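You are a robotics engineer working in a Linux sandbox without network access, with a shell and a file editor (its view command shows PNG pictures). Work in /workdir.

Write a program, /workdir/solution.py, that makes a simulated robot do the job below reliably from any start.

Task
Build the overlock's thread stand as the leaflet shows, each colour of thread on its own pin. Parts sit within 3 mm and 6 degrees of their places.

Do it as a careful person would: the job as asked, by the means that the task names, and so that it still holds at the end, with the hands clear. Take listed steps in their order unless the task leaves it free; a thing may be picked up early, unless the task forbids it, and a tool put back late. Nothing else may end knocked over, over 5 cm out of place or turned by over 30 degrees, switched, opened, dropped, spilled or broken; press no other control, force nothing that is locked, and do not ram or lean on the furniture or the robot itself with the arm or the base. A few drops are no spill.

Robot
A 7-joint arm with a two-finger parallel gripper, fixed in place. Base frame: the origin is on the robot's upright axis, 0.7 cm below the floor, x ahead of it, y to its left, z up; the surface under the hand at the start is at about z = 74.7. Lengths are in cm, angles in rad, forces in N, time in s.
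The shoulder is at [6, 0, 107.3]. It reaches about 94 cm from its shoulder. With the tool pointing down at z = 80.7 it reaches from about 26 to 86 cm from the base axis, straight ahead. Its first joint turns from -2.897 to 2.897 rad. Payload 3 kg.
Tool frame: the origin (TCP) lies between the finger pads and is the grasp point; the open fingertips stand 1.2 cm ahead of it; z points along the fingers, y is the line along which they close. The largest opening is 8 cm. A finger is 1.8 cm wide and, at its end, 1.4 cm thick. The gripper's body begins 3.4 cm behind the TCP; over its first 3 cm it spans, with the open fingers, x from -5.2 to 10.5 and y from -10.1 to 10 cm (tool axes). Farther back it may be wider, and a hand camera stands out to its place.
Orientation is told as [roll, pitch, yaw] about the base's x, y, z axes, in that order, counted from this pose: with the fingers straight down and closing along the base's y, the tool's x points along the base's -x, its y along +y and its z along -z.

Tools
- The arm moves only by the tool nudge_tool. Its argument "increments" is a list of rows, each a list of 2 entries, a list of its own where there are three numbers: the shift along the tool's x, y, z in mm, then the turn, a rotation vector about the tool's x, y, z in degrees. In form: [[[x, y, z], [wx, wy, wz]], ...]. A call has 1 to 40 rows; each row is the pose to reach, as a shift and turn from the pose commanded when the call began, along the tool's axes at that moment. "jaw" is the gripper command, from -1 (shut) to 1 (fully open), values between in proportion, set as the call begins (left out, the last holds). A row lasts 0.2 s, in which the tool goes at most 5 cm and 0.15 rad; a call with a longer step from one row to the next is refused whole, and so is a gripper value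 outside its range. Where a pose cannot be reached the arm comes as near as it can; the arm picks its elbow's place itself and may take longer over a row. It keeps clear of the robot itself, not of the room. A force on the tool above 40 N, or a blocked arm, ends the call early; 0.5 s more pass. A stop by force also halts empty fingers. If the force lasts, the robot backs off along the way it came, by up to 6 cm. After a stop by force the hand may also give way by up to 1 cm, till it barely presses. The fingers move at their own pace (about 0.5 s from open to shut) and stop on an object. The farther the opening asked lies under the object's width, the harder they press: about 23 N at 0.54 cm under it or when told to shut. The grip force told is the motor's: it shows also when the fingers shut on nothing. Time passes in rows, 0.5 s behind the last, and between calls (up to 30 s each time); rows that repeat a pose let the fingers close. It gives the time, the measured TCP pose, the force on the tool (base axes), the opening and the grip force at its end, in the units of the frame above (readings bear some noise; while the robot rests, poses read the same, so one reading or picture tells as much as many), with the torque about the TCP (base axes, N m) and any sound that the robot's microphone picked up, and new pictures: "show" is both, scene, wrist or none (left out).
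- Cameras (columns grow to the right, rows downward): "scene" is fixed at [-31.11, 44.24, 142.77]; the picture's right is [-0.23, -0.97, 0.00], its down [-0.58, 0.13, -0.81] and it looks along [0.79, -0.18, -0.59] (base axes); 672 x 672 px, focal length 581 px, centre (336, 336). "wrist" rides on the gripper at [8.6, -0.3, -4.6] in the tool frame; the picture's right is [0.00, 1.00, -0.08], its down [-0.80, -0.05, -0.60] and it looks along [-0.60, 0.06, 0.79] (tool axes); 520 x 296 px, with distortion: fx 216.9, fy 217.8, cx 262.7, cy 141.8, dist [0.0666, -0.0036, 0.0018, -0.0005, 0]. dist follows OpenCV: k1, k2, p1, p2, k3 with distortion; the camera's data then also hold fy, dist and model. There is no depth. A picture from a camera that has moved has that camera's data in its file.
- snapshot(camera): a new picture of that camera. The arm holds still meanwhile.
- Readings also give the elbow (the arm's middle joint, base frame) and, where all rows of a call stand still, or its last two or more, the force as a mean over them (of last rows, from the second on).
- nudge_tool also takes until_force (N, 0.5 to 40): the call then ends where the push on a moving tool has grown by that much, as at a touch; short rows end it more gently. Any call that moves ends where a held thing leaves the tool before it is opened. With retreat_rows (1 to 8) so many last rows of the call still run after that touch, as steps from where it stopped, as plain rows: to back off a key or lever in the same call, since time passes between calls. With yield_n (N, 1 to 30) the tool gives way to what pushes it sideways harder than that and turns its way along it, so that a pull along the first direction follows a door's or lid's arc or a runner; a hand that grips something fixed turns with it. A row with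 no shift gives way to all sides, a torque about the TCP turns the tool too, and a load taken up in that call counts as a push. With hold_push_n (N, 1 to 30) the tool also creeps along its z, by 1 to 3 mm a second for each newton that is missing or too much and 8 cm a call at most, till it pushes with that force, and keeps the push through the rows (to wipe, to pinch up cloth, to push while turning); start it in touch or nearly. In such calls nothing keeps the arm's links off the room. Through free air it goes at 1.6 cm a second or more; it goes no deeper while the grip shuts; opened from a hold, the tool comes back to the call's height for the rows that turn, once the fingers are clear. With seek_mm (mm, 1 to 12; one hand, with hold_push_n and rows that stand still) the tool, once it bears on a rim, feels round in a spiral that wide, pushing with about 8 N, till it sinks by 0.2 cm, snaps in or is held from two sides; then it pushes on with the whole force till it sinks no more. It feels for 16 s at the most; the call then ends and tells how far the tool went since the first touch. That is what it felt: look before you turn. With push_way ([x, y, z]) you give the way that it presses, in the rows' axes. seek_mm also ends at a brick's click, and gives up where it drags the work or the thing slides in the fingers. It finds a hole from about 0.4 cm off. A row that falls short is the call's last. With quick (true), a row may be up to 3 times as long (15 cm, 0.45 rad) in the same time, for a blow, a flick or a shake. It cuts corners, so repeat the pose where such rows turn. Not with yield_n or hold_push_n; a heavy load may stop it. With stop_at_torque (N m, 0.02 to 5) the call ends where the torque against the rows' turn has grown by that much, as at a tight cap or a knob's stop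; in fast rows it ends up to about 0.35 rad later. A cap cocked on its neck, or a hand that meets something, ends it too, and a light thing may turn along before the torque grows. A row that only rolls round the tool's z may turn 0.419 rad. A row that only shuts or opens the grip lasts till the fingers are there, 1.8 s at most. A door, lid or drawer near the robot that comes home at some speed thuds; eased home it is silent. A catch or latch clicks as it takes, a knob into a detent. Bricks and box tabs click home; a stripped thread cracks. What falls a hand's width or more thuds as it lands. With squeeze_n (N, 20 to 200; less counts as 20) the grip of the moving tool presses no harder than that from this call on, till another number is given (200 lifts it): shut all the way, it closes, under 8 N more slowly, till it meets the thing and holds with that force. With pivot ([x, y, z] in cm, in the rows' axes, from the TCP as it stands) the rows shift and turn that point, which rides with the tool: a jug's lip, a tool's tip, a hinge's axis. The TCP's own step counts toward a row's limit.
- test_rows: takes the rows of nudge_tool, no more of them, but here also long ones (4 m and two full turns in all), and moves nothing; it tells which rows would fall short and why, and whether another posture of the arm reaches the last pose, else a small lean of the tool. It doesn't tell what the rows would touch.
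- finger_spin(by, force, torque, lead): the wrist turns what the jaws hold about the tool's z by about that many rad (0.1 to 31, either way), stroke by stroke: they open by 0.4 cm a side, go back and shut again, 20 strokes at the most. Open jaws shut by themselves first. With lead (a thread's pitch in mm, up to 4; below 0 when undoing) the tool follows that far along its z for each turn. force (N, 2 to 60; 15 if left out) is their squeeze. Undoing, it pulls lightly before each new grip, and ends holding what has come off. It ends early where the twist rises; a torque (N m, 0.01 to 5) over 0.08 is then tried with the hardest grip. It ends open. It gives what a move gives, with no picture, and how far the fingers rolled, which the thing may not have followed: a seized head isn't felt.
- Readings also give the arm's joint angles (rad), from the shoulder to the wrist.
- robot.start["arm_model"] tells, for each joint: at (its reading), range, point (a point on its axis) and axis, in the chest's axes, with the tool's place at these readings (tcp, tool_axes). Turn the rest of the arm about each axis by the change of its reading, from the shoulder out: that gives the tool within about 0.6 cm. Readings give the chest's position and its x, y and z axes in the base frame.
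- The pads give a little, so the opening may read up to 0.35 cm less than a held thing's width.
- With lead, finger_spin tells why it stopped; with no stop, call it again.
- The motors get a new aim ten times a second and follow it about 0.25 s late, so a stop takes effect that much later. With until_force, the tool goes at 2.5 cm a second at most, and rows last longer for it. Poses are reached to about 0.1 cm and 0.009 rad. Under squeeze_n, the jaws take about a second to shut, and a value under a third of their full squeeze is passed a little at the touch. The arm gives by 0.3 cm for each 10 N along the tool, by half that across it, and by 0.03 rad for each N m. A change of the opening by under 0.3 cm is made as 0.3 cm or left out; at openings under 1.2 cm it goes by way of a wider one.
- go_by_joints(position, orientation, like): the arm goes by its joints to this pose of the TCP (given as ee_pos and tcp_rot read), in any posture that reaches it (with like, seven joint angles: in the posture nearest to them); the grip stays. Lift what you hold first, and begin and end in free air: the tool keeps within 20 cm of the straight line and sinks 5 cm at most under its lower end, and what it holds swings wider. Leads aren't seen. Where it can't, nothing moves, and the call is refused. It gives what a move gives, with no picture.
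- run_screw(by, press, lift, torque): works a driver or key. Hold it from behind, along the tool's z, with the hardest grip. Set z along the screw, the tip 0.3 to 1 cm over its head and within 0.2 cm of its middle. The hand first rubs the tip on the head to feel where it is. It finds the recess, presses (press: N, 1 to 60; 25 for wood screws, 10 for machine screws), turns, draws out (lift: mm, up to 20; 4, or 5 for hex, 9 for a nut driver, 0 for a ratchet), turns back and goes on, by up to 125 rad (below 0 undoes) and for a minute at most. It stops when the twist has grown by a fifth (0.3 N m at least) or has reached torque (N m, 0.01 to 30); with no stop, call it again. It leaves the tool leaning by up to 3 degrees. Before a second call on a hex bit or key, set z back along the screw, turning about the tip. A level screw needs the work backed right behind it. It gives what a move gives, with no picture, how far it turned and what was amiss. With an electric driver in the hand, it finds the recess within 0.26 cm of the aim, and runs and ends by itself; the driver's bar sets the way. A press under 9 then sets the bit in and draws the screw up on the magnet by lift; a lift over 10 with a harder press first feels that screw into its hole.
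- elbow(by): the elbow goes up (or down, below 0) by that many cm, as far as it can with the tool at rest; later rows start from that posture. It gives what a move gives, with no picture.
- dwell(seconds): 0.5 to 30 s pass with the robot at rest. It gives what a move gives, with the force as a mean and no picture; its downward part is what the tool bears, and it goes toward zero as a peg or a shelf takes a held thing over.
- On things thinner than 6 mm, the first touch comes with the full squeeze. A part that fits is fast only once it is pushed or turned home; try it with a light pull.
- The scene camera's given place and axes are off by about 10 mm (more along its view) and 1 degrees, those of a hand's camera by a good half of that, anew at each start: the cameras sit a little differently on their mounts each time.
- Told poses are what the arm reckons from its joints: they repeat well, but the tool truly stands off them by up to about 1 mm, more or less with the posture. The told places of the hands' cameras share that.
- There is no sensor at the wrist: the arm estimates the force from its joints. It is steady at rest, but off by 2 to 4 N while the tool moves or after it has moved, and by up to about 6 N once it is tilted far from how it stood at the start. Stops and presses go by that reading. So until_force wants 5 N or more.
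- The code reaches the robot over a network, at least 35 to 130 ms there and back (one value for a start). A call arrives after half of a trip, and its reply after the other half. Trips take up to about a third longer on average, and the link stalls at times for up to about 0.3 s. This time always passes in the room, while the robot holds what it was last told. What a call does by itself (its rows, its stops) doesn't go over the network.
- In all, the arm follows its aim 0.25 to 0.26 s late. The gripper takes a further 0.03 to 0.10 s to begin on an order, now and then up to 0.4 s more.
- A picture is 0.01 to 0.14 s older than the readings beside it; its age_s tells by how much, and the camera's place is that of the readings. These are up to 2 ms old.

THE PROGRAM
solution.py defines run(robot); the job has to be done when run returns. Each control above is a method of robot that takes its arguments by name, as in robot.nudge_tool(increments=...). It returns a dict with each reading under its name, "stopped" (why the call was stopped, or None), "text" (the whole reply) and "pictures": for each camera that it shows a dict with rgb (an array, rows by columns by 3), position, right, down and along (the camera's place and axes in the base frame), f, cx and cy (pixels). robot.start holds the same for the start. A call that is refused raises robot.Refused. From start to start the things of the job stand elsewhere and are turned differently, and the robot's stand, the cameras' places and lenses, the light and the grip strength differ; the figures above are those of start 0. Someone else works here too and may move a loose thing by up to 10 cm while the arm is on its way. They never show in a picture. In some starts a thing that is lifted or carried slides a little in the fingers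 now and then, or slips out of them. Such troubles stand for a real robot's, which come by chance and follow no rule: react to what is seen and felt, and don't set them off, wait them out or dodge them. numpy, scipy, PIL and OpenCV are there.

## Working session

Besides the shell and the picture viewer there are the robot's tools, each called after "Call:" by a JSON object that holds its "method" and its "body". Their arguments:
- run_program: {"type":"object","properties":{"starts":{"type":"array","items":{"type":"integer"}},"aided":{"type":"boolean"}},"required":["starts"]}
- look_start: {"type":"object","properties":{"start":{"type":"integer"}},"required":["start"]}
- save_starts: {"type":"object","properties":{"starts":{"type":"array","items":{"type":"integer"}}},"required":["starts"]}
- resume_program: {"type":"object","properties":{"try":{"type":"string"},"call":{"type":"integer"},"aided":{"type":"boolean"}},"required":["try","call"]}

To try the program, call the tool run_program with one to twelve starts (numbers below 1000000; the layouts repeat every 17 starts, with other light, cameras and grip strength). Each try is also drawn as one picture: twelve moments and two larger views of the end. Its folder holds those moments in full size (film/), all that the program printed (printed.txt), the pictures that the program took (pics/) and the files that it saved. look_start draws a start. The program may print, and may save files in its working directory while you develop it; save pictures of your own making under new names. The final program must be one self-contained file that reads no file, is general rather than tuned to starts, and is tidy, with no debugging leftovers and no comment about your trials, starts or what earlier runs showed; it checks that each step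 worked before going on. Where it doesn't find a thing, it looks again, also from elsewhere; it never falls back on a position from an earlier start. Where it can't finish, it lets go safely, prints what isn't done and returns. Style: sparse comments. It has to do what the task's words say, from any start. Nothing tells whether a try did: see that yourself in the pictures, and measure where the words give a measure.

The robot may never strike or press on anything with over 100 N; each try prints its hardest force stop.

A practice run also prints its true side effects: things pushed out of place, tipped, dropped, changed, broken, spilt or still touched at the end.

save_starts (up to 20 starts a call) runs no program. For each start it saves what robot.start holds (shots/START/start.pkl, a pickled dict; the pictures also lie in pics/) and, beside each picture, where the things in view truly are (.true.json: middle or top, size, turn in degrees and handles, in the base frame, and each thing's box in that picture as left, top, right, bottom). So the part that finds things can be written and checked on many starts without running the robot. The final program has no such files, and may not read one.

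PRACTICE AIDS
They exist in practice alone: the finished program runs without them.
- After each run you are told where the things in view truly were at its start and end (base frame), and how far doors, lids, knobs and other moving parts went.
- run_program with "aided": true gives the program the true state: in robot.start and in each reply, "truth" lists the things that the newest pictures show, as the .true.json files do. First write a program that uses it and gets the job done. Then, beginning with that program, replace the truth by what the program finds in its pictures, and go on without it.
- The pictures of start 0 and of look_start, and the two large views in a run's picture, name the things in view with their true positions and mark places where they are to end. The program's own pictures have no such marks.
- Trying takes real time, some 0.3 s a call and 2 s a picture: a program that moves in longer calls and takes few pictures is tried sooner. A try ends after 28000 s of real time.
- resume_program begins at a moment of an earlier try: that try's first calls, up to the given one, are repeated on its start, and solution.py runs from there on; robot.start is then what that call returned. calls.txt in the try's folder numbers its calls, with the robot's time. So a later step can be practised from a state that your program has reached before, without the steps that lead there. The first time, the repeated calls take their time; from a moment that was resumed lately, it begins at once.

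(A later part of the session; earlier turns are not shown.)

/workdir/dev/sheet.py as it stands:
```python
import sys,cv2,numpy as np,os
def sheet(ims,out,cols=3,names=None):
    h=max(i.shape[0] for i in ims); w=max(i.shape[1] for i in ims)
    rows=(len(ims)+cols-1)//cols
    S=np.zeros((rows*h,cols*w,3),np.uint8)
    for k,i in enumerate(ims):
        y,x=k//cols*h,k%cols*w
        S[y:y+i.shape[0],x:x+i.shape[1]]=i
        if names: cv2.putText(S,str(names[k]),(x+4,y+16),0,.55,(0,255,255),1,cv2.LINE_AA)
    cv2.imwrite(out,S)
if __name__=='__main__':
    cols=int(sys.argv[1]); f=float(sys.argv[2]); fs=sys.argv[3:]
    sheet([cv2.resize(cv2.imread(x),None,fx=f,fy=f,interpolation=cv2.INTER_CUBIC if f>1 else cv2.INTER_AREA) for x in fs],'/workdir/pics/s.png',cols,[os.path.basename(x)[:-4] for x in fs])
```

Call:
{"method": "run_program", "body": {"starts": [149,150,151,152,153,154,155,156,157,158,159,160]}}

```text
start 149: the program ran to its end; ended at 846 s after 415 calls; force stops 0; side effects: none; picture: runs/027_start149/film.png
truly, at the start (base frame, cm): thread stand base middle [59.5, 35.4, 78.1], turned -58.0 degrees; cone dish middle [31.1, 44.4, 74.1], turned -141.0 degrees; cone adapter middle [27.2, 38.1, 75.7], turned 81.0 degrees; overlock cone middle [67.3, 7.5, 78.7], turned -166.0 degrees; cone dish middle [19.5, 43.8, 74.1], turned -64.0 degrees; cone adapter middle [37.1, 16.4, 75.7], turned 167.0 degrees; overlock cone middle [59.6, 14.4, 78.7], turned -59.0 degrees; cone dish middle [26.1, 57.9, 74.1], turned 30.0 degrees; cone adapter middle [26.3, 29.2, 75.7], turned -145.0 degrees; overlock cone middle [45.8, 12.8, 78.7], turned 90.0 degrees; cone dish middle [47.1, 61.1, 74.1], turned -150.0 degrees; cone adapter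 middle [61.4, -1.5, 75.7], turned 180.0 degrees; overlock cone middle [86.0, 9.7, 78.7], turned -146.0 degrees; square mast middle [72.7, 16.6, 85.9], turned -53.0 degrees; thread guide arm middle [46.5, 28.8, 74.6], turned -40.0 degrees; mast block middle [72.7, 16.6, 75.1], turned -61.0 degrees
truly, at the end (base frame, cm): thread stand base middle [59.5, 35.4, 78.1], turned -58.0 degrees; cone dish middle [60.0, 30.7, 75.6], turned 161.0 degrees; cone adapter middle [60.0, 30.7, 77.7], turned 83.0 degrees; overlock cone middle [51.2, 45.1, 80.6], turned -149.0 degrees; cone dish middle [51.2, 45.1, 75.6], turned -62.0 degrees; overlock cone middle [55.5, 37.9, 80.6], turned 93.0 degrees; cone dish middle [55.6, 37.9, 75.6], turned 32.0 degrees; overlock cone middle [60.0, 30.7, 80.6], turned -133.0 degrees; cone dish middle [64.4, 23.5, 75.6], turned 91.0 degrees; overlock cone middle [64.6, 23.6, 80.6], turned 111.0 degrees; square mast middle [62.8, 37.5, 86.5], turned -58.0 degrees; thread guide arm middle [60.0, 35.7, 96.5], turned -58.0 degrees; mast block middle [72.6, 16.6, 75.1], turned -60.0 degrees
The leaflet shows: yellow, blue, red, white
The dish has to be found again.
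The thread stand is built.

start 150: the program ran to its end; ended at 800 s after 408 calls; force stops 0; side effects: none; picture: runs/027_start150/film.png
truly, at the start (base frame, cm): thread stand base middle [37.1, 58.9, 78.7], turned 160.0 degrees; cone dish middle [14.3, 59.0, 75.0], turned 137.0 degrees; cone adapter middle [27.1, 30.9, 76.5], turned 111.0 degrees; overlock cone middle [74.8, 49.2, 79.2], turned -77.0 degrees; cone dish middle [6.9, 53.5, 75.0], turned 47.0 degrees; cone adapter middle [44.6, 28.0, 76.5], turned -153.0 degrees; overlock cone middle [57.6, 14.6, 79.2], turned 153.0 degrees; cone dish middle [15.1, 68.5, 75.0], turned 179.0 degrees; cone adapter middle [58.6, 37.1, 76.5], turned 84.0 degrees; overlock cone middle [75.5, 37.3, 79.2], turned 173.0 degrees; cone dish middle [16.7, 46.6, 75.0], turned -51.0 degrees; cone adapter middle [53.3, 47.2, 76.5], turned 100.0 degrees; overlock cone middle [57.6, 22.6, 79.2], turned 57.0 degrees; square mast middle [64.2, 52.3, 85.7], turned 117.0 degrees; thread guide arm middle [40.0, 43.2, 75.5], turned -24.0 degrees
truly, at the end (base frame, cm): thread stand base middle [37.1, 58.9, 78.7], turned 160.0 degrees; cone dish middle [34.2, 62.1, 76.4], turned 132.0 degrees; overlock cone middle [48.5, 56.7, 81.0], turned -67.0 degrees; cone dish middle [41.3, 59.4, 76.4], turned 42.0 degrees; overlock cone middle [41.3, 59.4, 81.0], turned -138.0 degrees; cone dish middle [26.9, 64.7, 76.4], turned 173.0 degrees; overlock cone middle [34.1, 62.1, 81.0], turned 107.0 degrees; cone dish middle [48.5, 56.7, 76.4], turned -57.0 degrees; overlock cone middle [27.0, 64.7, 81.0], turned -39.0 degrees; square mast middle [35.8, 55.6, 86.3], turned -110.0 degrees; thread guide arm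 middle [36.9, 58.4, 95.4], turned 160.0 degrees; leaflet middle [36.4, 81.5, 88.3], turned -30.0 degrees
The leaflet shows: yellow, red, blue, white
The dish has to be found again.
The thread stand is built.

start 151: the program ran to its end; ended at 834 s after 431 calls; force stops 0; side effects: none; picture: runs/027_start151/film.png
truly, at the start (base frame, cm): thread stand base middle [52.6, 59.8, 77.5], turned -25.0 degrees; cone dish middle [23.9, 75.4, 74.1], turned 177.0 degrees; cone adapter middle [31.6, 48.3, 75.5], turned 45.0 degrees; overlock cone middle [49.7, 31.0, 78.0], turned -56.0 degrees; cone dish middle [28.2, 64.5, 74.1], turned -165.0 degrees; cone adapter middle [59.9, 37.8, 75.5], turned -147.0 degrees; overlock cone middle [81.2, 44.2, 78.0], turned -46.0 degrees; cone dish middle [21.7, 54.6, 74.1], turned -25.0 degrees; cone adapter middle [50.0, 18.4, 75.5], turned 146.0 degrees; overlock cone middle [59.4, 28.1, 78.0], turned 57.0 degrees; cone dish middle [24.5, 40.3, 74.1], turned 90.0 degrees; cone adapter middle [59.3, 13.7, 75.5], turned 37.0 degrees; overlock cone middle [36.1, 41.7, 78.0], turned 99.0 degrees; square mast middle [66.2, 32.4, 84.2], turned 120.0 degrees; thread guide arm middle [46.6, 48.6, 74.5], turned -29.0 degrees
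truly, at the end (base frame, cm): thread stand base middle [52.6, 59.8, 77.5], turned -25.0 degrees; cone dish middle [61.8, 53.7, 75.4], turned -102.0 degrees; overlock cone middle [42.0, 62.8, 79.7], turned -51.0 degrees; cone dish middle [55.2, 56.7, 75.4], turned -159.0 degrees; overlock cone middle [48.6, 59.7, 79.7], turned -26.0 degrees; cone dish middle [48.6, 59.7, 75.4], turned -20.0 degrees; overlock cone middle [55.2, 56.7, 79.7], turned 47.0 degrees; cone dish middle [42.0, 62.7, 75.4], turned 96.0 degrees; overlock cone middle [61.9, 53.7, 79.7], turned -90.0 degrees; square mast middle [54.0, 62.8, 84.8], turned 155.0 degrees; thread guide arm middle [52.8, 60.3, 93.4], turned -25.0 degrees
The leaflet shows: yellow, blue, red, white
The adapter has to be found again.
The thread stand is built.

start 152: the program ran to its end; ended at 786 s after 421 calls; force stops 0; side effects: none; picture: runs/027_start152/film.png
truly, at the start (base frame, cm): thread stand base middle [58.5, 36.0, 77.6], turned -52.0 degrees; cone dish middle [23.3, 29.3, 73.6], turned 90.0 degrees; cone adapter middle [45.5, 51.4, 75.3], turned -45.0 degrees; overlock cone middle [71.6, -2.6, 78.2], turned 128.0 degrees; cone dish middle [35.1, 41.1, 73.6], turned 158.0 degrees; cone adapter middle [28.4, 48.1, 75.3], turned -15.0 degrees; overlock cone middle [79.3, 27.4, 78.2], turned 71.0 degrees; cone dish middle [38.4, 52.6, 73.6], turned -76.0 degrees; cone adapter middle [59.9, 9.2, 75.3], turned 66.0 degrees; overlock cone middle [48.9, 11.0, 78.2], turned 51.0 degrees; cone dish middle [32.3, 60.0, 73.6], turned -64.0 degrees; cone adapter middle [40.5, 23.1, 75.3], turned 21.0 degrees; overlock cone middle [87.3, 3.0, 78.2], turned 113.0 degrees; square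 mast middle [76.3, 10.7, 85.3], turned -56.0 degrees; thread guide arm middle [46.6, 27.9, 74.2], turned -48.0 degrees
truly, at the end (base frame, cm): thread stand base middle [58.5, 36.0, 77.6], turned -52.0 degrees; cone dish middle [49.2, 44.6, 75.1], turned 172.0 degrees; overlock cone middle [49.2, 44.6, 80.1], turned 127.0 degrees; cone dish middle [59.5, 31.4, 75.1], turned 151.0 degrees; overlock cone middle [54.3, 38.0, 80.1], turned -161.0 degrees; cone dish middle [64.7, 24.9, 75.1], turned -82.0 degrees; overlock cone middle [59.5, 31.5, 80.1], turned 45.0 degrees; cone dish middle [54.4, 38.0, 75.1], turned -71.0 degrees; overlock cone middle [64.8, 24.9, 80.1], turned 166.0 degrees; square mast middle [61.6, 38.4, 86.0], turned -52.0 degrees; thread guide arm middle [59.0, 36.4, 95.9], turned -52.0 degrees
The leaflet shows: yellow, red, blue, white
The dish has to be found again.
The yellow cone has slipped out.
The thread stand is built.

start 153: the program ran to its end; ended at 803 s after 428 calls; force stops 0; side effects: none; picture: runs/027_start153/film.png
truly, at the start (base frame, cm): thread stand base middle [63.0, 27.9, 78.6], turned -46.0 degrees; cone dish middle [34.7, 29.8, 75.2], turned 115.0 degrees; cone adapter middle [16.3, 41.1, 76.6], turned -134.0 degrees; overlock cone middle [82.5, 3.6, 79.2], turned 83.0 degrees; cone dish middle [28.3, 55.0, 75.2], turned -166.0 degrees; cone adapter middle [51.5, -7.1, 76.6], turned 103.0 degrees; overlock cone middle [45.3, 9.0, 79.2], turned -38.0 degrees; cone dish middle [39.5, 52.9, 75.2], turned 40.0 degrees; cone adapter middle [31.3, 18.3, 76.6], turned -42.0 degrees; overlock cone middle [73.9, -7.4, 79.2], turned -157.0 degrees; cone dish middle [24.8, 41.2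, 75.2], turned 122.0 degrees; cone adapter middle [40.3, 42.9, 76.6], turned 16.0 degrees; overlock cone middle [60.7, 1.7, 79.2], turned -70.0 degrees; square mast middle [73.8, 8.0, 85.4], turned 31.0 degrees; thread guide arm middle [53.4, 20.3, 75.6], turned -33.0 degrees
truly, at the end (base frame, cm): thread stand base middle [63.0, 27.9, 78.6], turned -46.0 degrees; cone dish middle [54.2, 34.5, 76.5], turned 114.0 degrees; overlock cone middle [54.1, 34.5, 80.8], turned -107.0 degrees; cone dish middle [59.2, 29.3, 76.5], turned -16.0 degrees; overlock cone middle [59.2, 29.3, 80.8], turned -39.0 degrees; cone dish middle [64.3, 24.1, 76.5], turned -35.0 degrees; overlock cone middle [64.3, 24.1, 80.8], turned -98.0 degrees; cone dish middle [69.4, 18.8, 76.5], turned 40.0 degrees; overlock cone middle [69.4, 18.8, 80.8], turned -161.0 degrees; square mast middle [65.4, 30.3, 85.9], turned 134.0 degrees; thread guide arm middle [63.4, 28.3, 94.6], turned -46.0 degrees; mast block middle [73.8, 8.0, 76.0], turned -65.0 degrees
The leaflet shows: yellow, blue, red, white
The dish has slipped out.
The dish has to be found again.
The white cone has slipped out.
The white cone has to be found again.
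The thread stand is built.

start 154: the program ran to its end; ended at 717 s after 389 calls; force stops 0; side effects: none; picture: runs/027_start154/film.png
truly, at the start (base frame, cm): thread stand base middle [52.6, 58.7, 79.4], turned -44.0 degrees; cone dish middle [21.6, 43.7, 75.4], turned 23.0 degrees; cone adapter middle [58.7, 38.4, 77.0], turned 172.0 degrees; overlock cone middle [71.5, 59.4, 80.0], turned 97.0 degrees; cone dish middle [33.4, 72.4, 75.4], turned -14.0 degrees; cone adapter middle [39.9, 32.9, 77.0], turned -155.0 degrees; overlock cone middle [44.9, 27.7, 80.0], turned -87.0 degrees; cone dish middle [30.9, 39.6, 75.4], turned 95.0 degrees; cone adapter middle [26.5, 50.1, 77.0], turned 28.0 degrees; overlock cone middle [68.2, 34.6, 80.0], turned -144.0 degrees; cone dish middle [19.9, 62.4, 75.4], turned 178.0 degrees; cone adapter middle [79.5, 25.2, 77.0], turned -52.0 degrees; overlock cone middle [58.5, 14.6, 80.0], turned -92.0 degrees; square mast middle [77.1, 43.3, 87.2], turned -151.0 degrees; thread guide arm middle [43.6, 49.7, 76.0], turned -36.0 degrees
truly, at the end (base frame, cm): thread stand base middle [52.6, 58.7, 79.4], turned -44.0 degrees; cone dish middle [42.2, 66.0, 76.9], turned 24.0 degrees; overlock cone middle [42.1, 66.0, 82.0], turned 98.0 degrees; cone dish middle [60.3, 48.4, 76.9], turned -13.0 degrees; overlock cone middle [48.2, 60.2, 82.0], turned 33.0 degrees; cone dish middle [48.1, 60.2, 76.9], turned 95.0 degrees; overlock cone middle [54.2, 54.4, 82.0], turned -128.0 degrees; cone dish middle [54.2, 54.3, 76.9], turned 179.0 degrees; overlock cone middle [60.3, 48.4, 82.0], turned -91.0 degrees; square mast middle [55.4, 61.4, 87.9], turned -134.0 degrees; thread guide arm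 middle [53.1, 59.1, 97.9], turned -44.0 degrees
The leaflet shows: yellow, blue, red, white
The thread stand is built.

start 155: the program ran to its end; ended at 787 s after 407 calls; force stops 0; side effects: none; picture: runs/027_start155/film.png
truly, at the start (base frame, cm): thread stand base middle [79.0, -7.0, 78.0], turned -86.0 degrees; cone dish middle [53.4, -26.8, 74.4], turned 180.0 degrees; cone adapter middle [77.5, 12.3, 75.9], turned -168.0 degrees; overlock cone middle [79.1, -44.8, 78.6], turned 144.0 degrees; cone dish middle [77.0, 19.1, 74.4], turned 76.0 degrees; cone adapter middle [49.2, -36.8, 75.9], turned 113.0 degrees; overlock cone middle [57.0, -50.7, 78.6], turned -109.0 degrees; cone dish middle [57.1, 20.7, 74.4], turned -88.0 degrees; cone adapter middle [56.9, -6.9, 75.9], turned -61.0 degrees; overlock cone middle [58.2, -36.5, 78.6], turned -81.0 degrees; cone dish middle [54.9, 9.1, 74.4], turned 161.0 degrees; cone adapter middle [85.6, -27.7, 75.9], turned 159.0 degrees; overlock cone middle [45.1, -42.3, 78.6], turned -141.0 degrees; square mast middle [65.0, -31.3, 85.1], turned 107.0 degrees; thread guide arm middle [64.0, -7.0, 74.9], turned -104.0 degrees
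truly, at the end (base frame, cm): thread stand base middle [79.0, -7.0, 78.0], turned -86.0 degrees; cone dish middle [76.9, -3.3, 75.8], turned -176.0 degrees; overlock cone middle [76.3, 4.3, 80.3], turned 89.0 degrees; cone dish middle [78.0, -18.6, 75.8], turned 20.0 degrees; overlock cone middle [76.9, -3.1, 80.3], turned -105.0 degrees; cone dish middle [77.4, -10.9, 75.8], turned -83.0 degrees; overlock cone middle [77.5, -10.9, 80.3], turned -77.0 degrees; cone dish middle [76.3, 4.4, 75.8], turned 165.0 degrees; overlock cone middle [78.0, -18.5, 80.3], turned -77.0 degrees; square mast middle [82.5, -6.7, 85.7], turned -176.0 degrees; thread guide arm middle [79.5, -6.9, 94.8], turned -86.0 degrees
The leaflet shows: yellow, red, blue, white
The thread stand is built.

start 156: the program ran to its end; ended at 712 s after 391 calls; force stops 0; side effects: none; picture: runs/027_start156/film.png
truly, at the start (base frame, cm): thread stand base middle [54.3, 35.9, 77.4], turned -53.0 degrees; cone dish middle [20.4, 30.8, 73.7], turned 143.0 degrees; cone adapter middle [45.4, 9.0, 75.2], turned -119.0 degrees; overlock cone middle [68.5, 0.1, 77.9], turned 104.0 degrees; cone dish middle [34.6, 20.8, 73.7], turned 115.0 degrees; cone adapter middle [27.0, 43.3, 75.2], turned -40.0 degrees; overlock cone middle [55.3, -3.0, 77.9], turned 56.0 degrees; cone dish middle [37.4, 51.2, 73.7], turned 76.0 degrees; cone adapter middle [34.2, 35.5, 75.2], turned 178.0 degrees; overlock cone middle [74.5, -12.6, 77.9], turned -120.0 degrees; cone dish middle [11.6, 42.3, 73.7], turned -42.0 degrees; cone adapter middle [60.9, 2.4, 75.2], turned -29.0 degrees; overlock cone middle [41.8, 15.2, 77.9], turned 105.0 degrees; square mast middle [74.1, 17.6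, 84.4], turned 43.0 degrees; thread guide arm middle [49.8, 20.4, 74.2], turned -44.0 degrees
truly, at the end (base frame, cm): thread stand base middle [54.3, 35.9, 77.4], turned -53.0 degrees; cone dish middle [45.9, 43.9, 75.1], turned 150.0 degrees; overlock cone middle [46.0, 43.9, 79.7], turned 111.0 degrees; cone dish middle [59.8, 25.6, 75.1], turned 122.0 degrees; overlock cone middle [50.6, 37.8, 79.7], turned -12.0 degrees; cone dish middle [55.2, 31.7, 75.1], turned -171.0 degrees; overlock cone middle [55.2, 31.8, 79.7], turned -113.0 degrees; cone dish middle [50.5, 37.8, 75.1], turned -35.0 degrees; overlock cone middle [59.9, 25.6, 79.7], turned -158.0 degrees; square mast middle [57.2, 38.0, 85.0], turned 37.0 degrees; thread guide arm middle [54.8, 36.2, 94.1], turned -53.0 degrees; leaflet middle [59.2, 60.8, 86.8], turned -52.0 degrees
The leaflet shows: yellow, blue, red, white
The thread stand is built.

start 157: the program ran to its end; ended at 764 s after 407 calls; force stops 0; side effects: none; picture: runs/027_start157/film.png
truly, at the start (base frame, cm): thread stand base middle [45.9, 65.7, 77.5], turned -52.0 degrees; cone dish middle [23.4, 49.3, 73.9], turned 18.0 degrees; cone adapter middle [21.8, 60.7, 75.3], turned 173.0 degrees; overlock cone middle [64.3, 20.4, 78.0], turned -130.0 degrees; cone dish middle [13.6, 51.9, 73.9], turned 14.0 degrees; cone adapter middle [23.8, 66.0, 75.3], turned 45.0 degrees; overlock cone middle [56.0, 42.9, 78.0], turned 47.0 degrees; cone dish middle [5.0, 66.8, 73.9], turned 61.0 degrees; cone adapter middle [36.2, 44.2, 75.3], turned 14.0 degrees; overlock cone middle [59.8, 31.4, 78.0], turned -76.0 degrees; cone dish middle [25.8, 79.2, 73.9], turned 76.0 degrees; cone adapter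 middle [71.3, 47.2, 75.3], turned -142.0 degrees; overlock cone middle [49.3, 30.5, 78.0], turned 70.0 degrees; square mast middle [68.1, 56.7, 84.6], turned -14.0 degrees; thread guide arm middle [38.7, 52.3, 74.4], turned -27.0 degrees
truly, at the end (base frame, cm): thread stand base middle [45.9, 65.7, 77.5], turned -52.0 degrees; cone dish middle [37.4, 73.6, 75.2], turned 11.0 degrees; overlock cone middle [37.4, 73.6, 79.8], turned -137.0 degrees; cone dish middle [42.1, 67.6, 75.2], turned 7.0 degrees; overlock cone middle [42.1, 67.6, 79.8], turned 9.0 degrees; cone dish middle [46.8, 61.5, 75.2], turned 54.0 degrees; overlock cone middle [46.8, 61.6, 79.8], turned -86.0 degrees; cone dish middle [51.5, 55.4, 75.2], turned 9.0 degrees; overlock cone middle [51.6, 55.5, 79.8], turned 34.0 degrees; square mast middle [48.7, 67.8, 85.2], turned -52.0 degrees; thread guide arm middle [46.3, 66.0, 94.3], turned -52.0 degrees
The leaflet shows: yellow, red, blue, white
The thread stand is built.

start 158: the program ran to its end; ended at 775 s after 413 calls; force stops 0; side effects: none; picture: runs/027_start158/film.png
truly, at the start (base frame, cm): thread stand base middle [70.2, 29.4, 78.0], turned -65.0 degrees; cone dish middle [51.1, 40.7, 74.2], turned 66.0 degrees; cone adapter middle [41.1, 52.8, 75.7], turned 165.0 degrees; overlock cone middle [86.3, -16.3, 78.6], turned -124.0 degrees; cone dish middle [34.9, 40.3, 74.2], turned -36.0 degrees; cone adapter middle [32.1, 51.3, 75.7], turned 90.0 degrees; overlock cone middle [43.3, 18.4, 78.6], turned -30.0 degrees; cone dish middle [40.2, 25.7, 74.2], turned 6.0 degrees; cone adapter middle [70.8, -0.1, 75.7], turned -26.0 degrees; overlock cone middle [90.4, 7.8, 78.6], turned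 59.0 degrees; cone dish middle [54.9, 55.6, 74.2], turned -50.0 degrees; cone adapter middle [50.3, 32.4, 75.7], turned 17.0 degrees; overlock cone middle [58.5, 0.0, 78.6], turned 113.0 degrees; square mast middle [80.1, 5.3, 85.6], turned 142.0 degrees; thread guide arm middle [61.6, 17.0, 74.7], turned -38.0 degrees
truly, at the end (base frame, cm): thread stand base middle [70.3, 29.4, 78.0], turned -65.0 degrees; cone dish middle [70.2, 24.9, 75.6], turned 61.0 degrees; overlock cone middle [63.2, 39.6, 80.5], turned -129.0 degrees; cone dish middle [63.2, 39.6, 75.6], turned -41.0 degrees; overlock cone middle [66.8, 32.3, 80.5], turned -125.0 degrees; cone dish middle [73.7, 17.5, 75.6], turned 2.0 degrees; overlock cone middle [70.3, 24.9, 80.5], turned 84.0 degrees; cone dish middle [66.8, 32.3, 75.6], turned -55.0 degrees; overlock cone middle [73.8, 17.5, 80.5], turned 34.0 degrees; square mast middle [73.7, 31.0, 86.2], turned -155.0 degrees; thread guide arm middle [70.8, 29.7, 95.9], turned -65.0 degrees
The leaflet shows: yellow, blue, red, white
The thread stand is built.

start 159: the program ran to its end; ended at 994 s after 487 calls; force stops 0; side effects: none; picture: runs/027_start159/film.png
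truly, at the start (base frame, cm): thread stand base middle [51.8, 43.5, 78.9], turned -43.0 degrees; cone dish middle [20.7, 66.9, 75.2], turned -149.0 degrees; cone adapter middle [34.6, 17.5, 76.7], turned 26.0 degrees; overlock cone middle [25.6, 33.6, 79.5], turned -136.0 degrees; cone dish middle [5.8, 52.5, 75.2], turned -9.0 degrees; cone adapter middle [33.8, 46.0, 76.7], turned -4.0 degrees; overlock cone middle [44.6, 24.2, 79.5], turned -90.0 degrees; cone dish middle [28.2, 55.0, 75.2], turned 52.0 degrees; cone adapter middle [66.9, 4.7, 76.7], turned -140.0 degrees; overlock cone middle [58.3, 9.7, 79.5], turned -16.0 degrees; cone dish middle [40.5, 71.9, 75.2], turned 127.0 degrees; cone adapter middle [55.1, -1.5, 76.7], turned 63.0 degrees; overlock cone middle [73.7, 31.9, 79.5], turned 97.0 degrees; square mast middle [68.2, 21.8, 86.2], turned 65.0 degrees; thread guide arm middle [44.9, 34.0, 75.7], turned -31.0 degrees; mast block middle [68.2, 21.8, 76.1], turned -34.0 degrees
truly, at the end (base frame, cm): thread stand base middle [51.8, 43.5, 78.9], turned -43.0 degrees; cone dish middle [53.4, 39.5, 76.6], turned -147.0 degrees; overlock cone middle [41.8, 50.4, 81.3], turned -134.0 degrees; cone dish middle [41.9, 50.3, 76.6], turned -7.0 degrees; overlock cone middle [47.7, 44.9, 81.3], turned -133.0 degrees; cone dish middle [47.6, 44.9, 76.6], turned 53.0 degrees; overlock cone middle [53.4, 39.5, 81.3], turned 45.0 degrees; cone dish middle [59.2, 34.0, 76.6], turned 24.0 degrees; overlock cone middle [59.1, 34.1, 81.3], turned 8.0 degrees; square mast middle [54.3, 46.2, 86.8], turned 137.0 degrees; thread guide arm middle [52.2, 44.0, 96.2], turned -43.0 degrees
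The leaflet shows: yellow, red, blue, white
The adapter has slipped out.
The adapter has to be found again.
The thread stand is built.

start 160: the program ran to its end; ended at 772 s after 419 calls; force stops 0; side effects: none; picture: runs/027_start160/film.png
truly, at the start (base frame, cm): thread stand base middle [41.6, 61.3, 79.3], turned -44.0 degrees; cone dish middle [19.9, 74.4, 75.4], turned -170.0 degrees; cone adapter middle [21.8, 46.6, 77.0], turned -76.0 degrees; overlock cone middle [39.8, 32.6, 79.9], turned -152.0 degrees; cone dish middle [6.0, 71.3, 75.4], turned 63.0 degrees; cone adapter middle [20.3, 37.7, 77.0], turned 177.0 degrees; overlock cone middle [54.9, 27.3, 79.9], turned -59.0 degrees; cone dish middle [2.1, 53.0, 75.4], turned -29.0 degrees; cone adapter middle [56.3, 18.2, 77.0], turned 65.0 degrees; overlock cone middle [33.1, 40.8, 79.9], turned 72.0 degrees; cone dish middle [13.5, 43.1, 75.4], turned 91.0 degrees; cone adapter middle [51.5, 37.5, 77.0], turned 101.0 degrees; overlock cone middle [73.0, 40.7, 79.9], turned -21.0 degrees; square mast middle [63.8, 48.4, 86.9], turned 124.0 degrees; thread guide arm middle [34.2, 50.8, 76.0], turned -41.0 degrees
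truly, at the end (base frame, cm): thread stand base middle [41.6, 61.3, 79.3], turned -44.0 degrees; cone dish middle [49.1, 51.4, 76.9], turned 86.0 degrees; overlock cone middle [31.4, 68.4, 81.8], turned -152.0 degrees; cone dish middle [43.2, 57.1, 76.9], turned 64.0 degrees; overlock cone middle [37.2, 62.8, 81.8], turned -43.0 degrees; cone dish middle [37.3, 62.7, 76.9], turned -29.0 degrees; overlock cone middle [43.2, 57.1, 81.8], turned 133.0 degrees; cone dish middle [31.4, 68.5, 76.9], turned 92.0 degrees; overlock cone middle [49.2, 51.3, 81.8], turned 70.0 degrees; square mast middle [44.3, 64.0, 87.5], turned 136.0 degrees; thread guide arm middle [42.0, 61.8, 97.2], turned -44.0 degrees
The leaflet shows: yellow, red, blue, white
The dish has to be found again.
The thread stand is built.
```

```bash
cd /workdir/dev && cat ends.py && python ends.py 027 149 150 151 152 153 154 && ls ../runs/027_start149 ../runs/027_start149/film
```

```text
# ends.py RUN start... : the leaflet's close view and the last wrist view, upright
import sys,glob,json,cv2,numpy as np
from sheet import sheet
ims=[];names=[]
for s in sys.argv[2:]:
    fs=sorted(glob.glob(f'/workdir/runs/{sys.argv[1]}_start{s}/pics/*_wrist.png'))
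    for f in (fs[15],fs[-1]):
        im=cv2.imread(f); j=json.load(open(f[:-3]+'json'))
        if j['down'][2]>0: im=im[::-1,::-1]
        if f==fs[-1]: im=cv2.resize(im[30:230,135:385],(370,296),interpolation=cv2.INTER_CUBIC)
        else: im=im[:,75:445]
        ims.append(np.ascontiguousarray(im)); names.append(s)
sheet(ims,'/workdir/pics/s.png',4,names)
../runs/027_start149:
calls.txt
film
film.png
pics
printed.txt
solution.py

../runs/027_start149/film:
00_0s.png
01_32s.png
02_75s.png
03_120s.png
04_151s.png
05_218s.png
06_270s.png
07_373s.png
08_462s.png
09_569s.png
10_795s.png
11_846s.png
```

View /workdir/runs/027_start152/film.png

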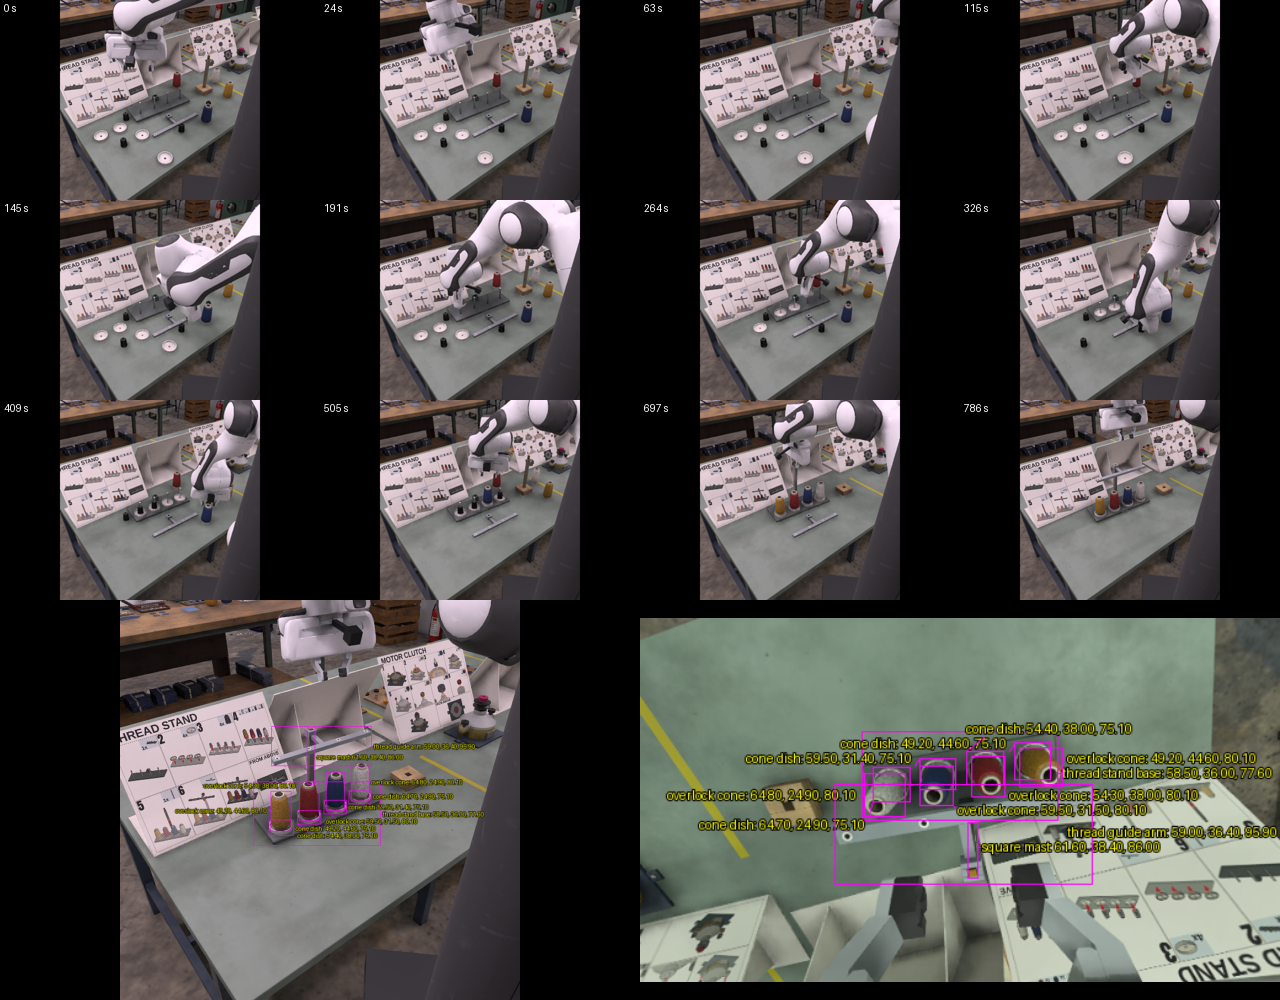

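View /workdir/pics/s.png

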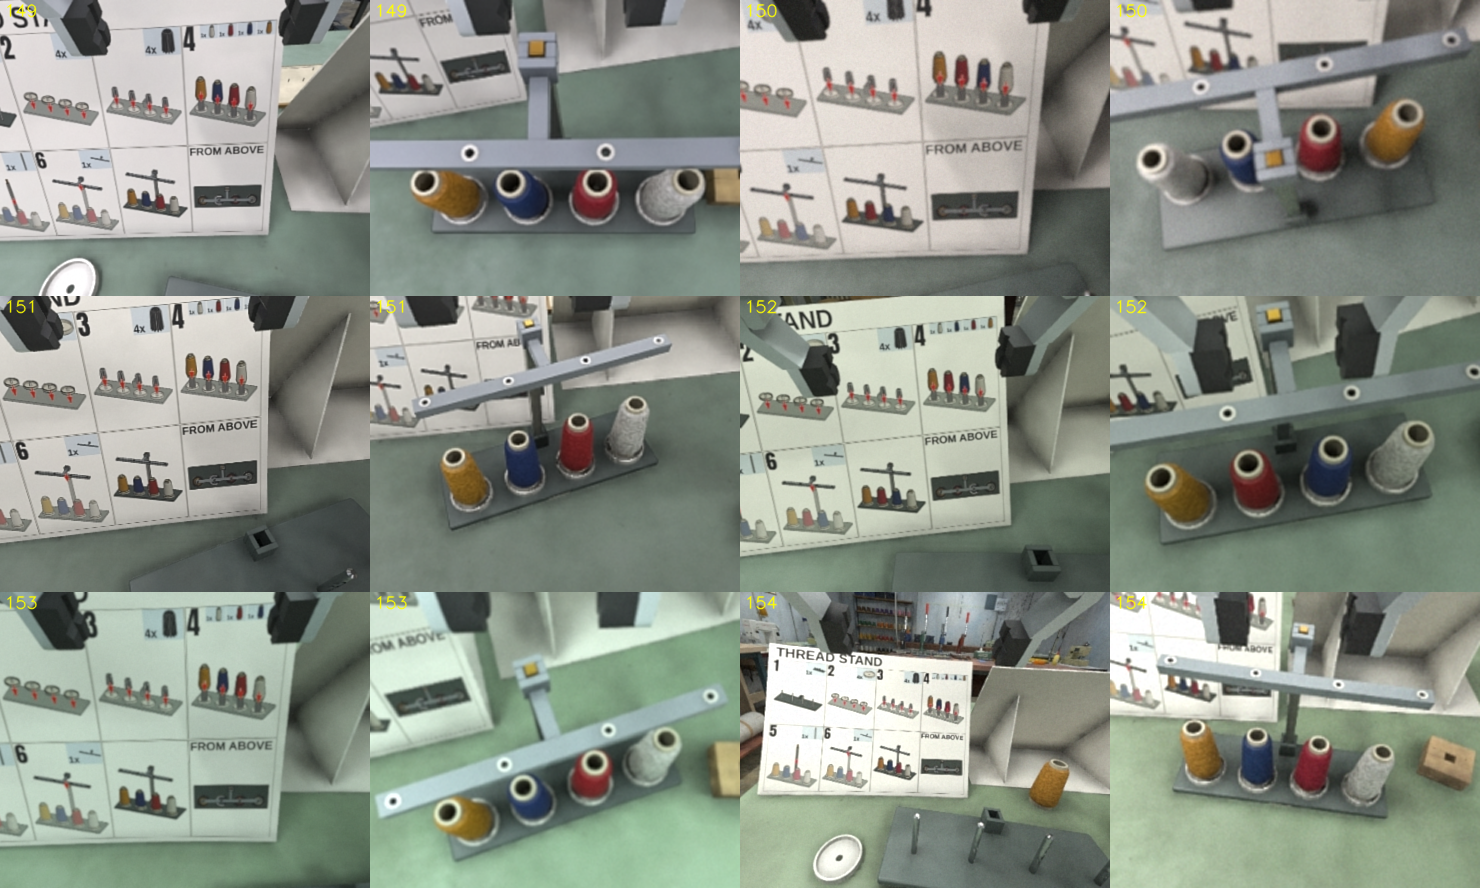

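```bash
cd /workdir/dev && python ends.py 027 155 156 157 158 159 160
```

```text
(no output)
```

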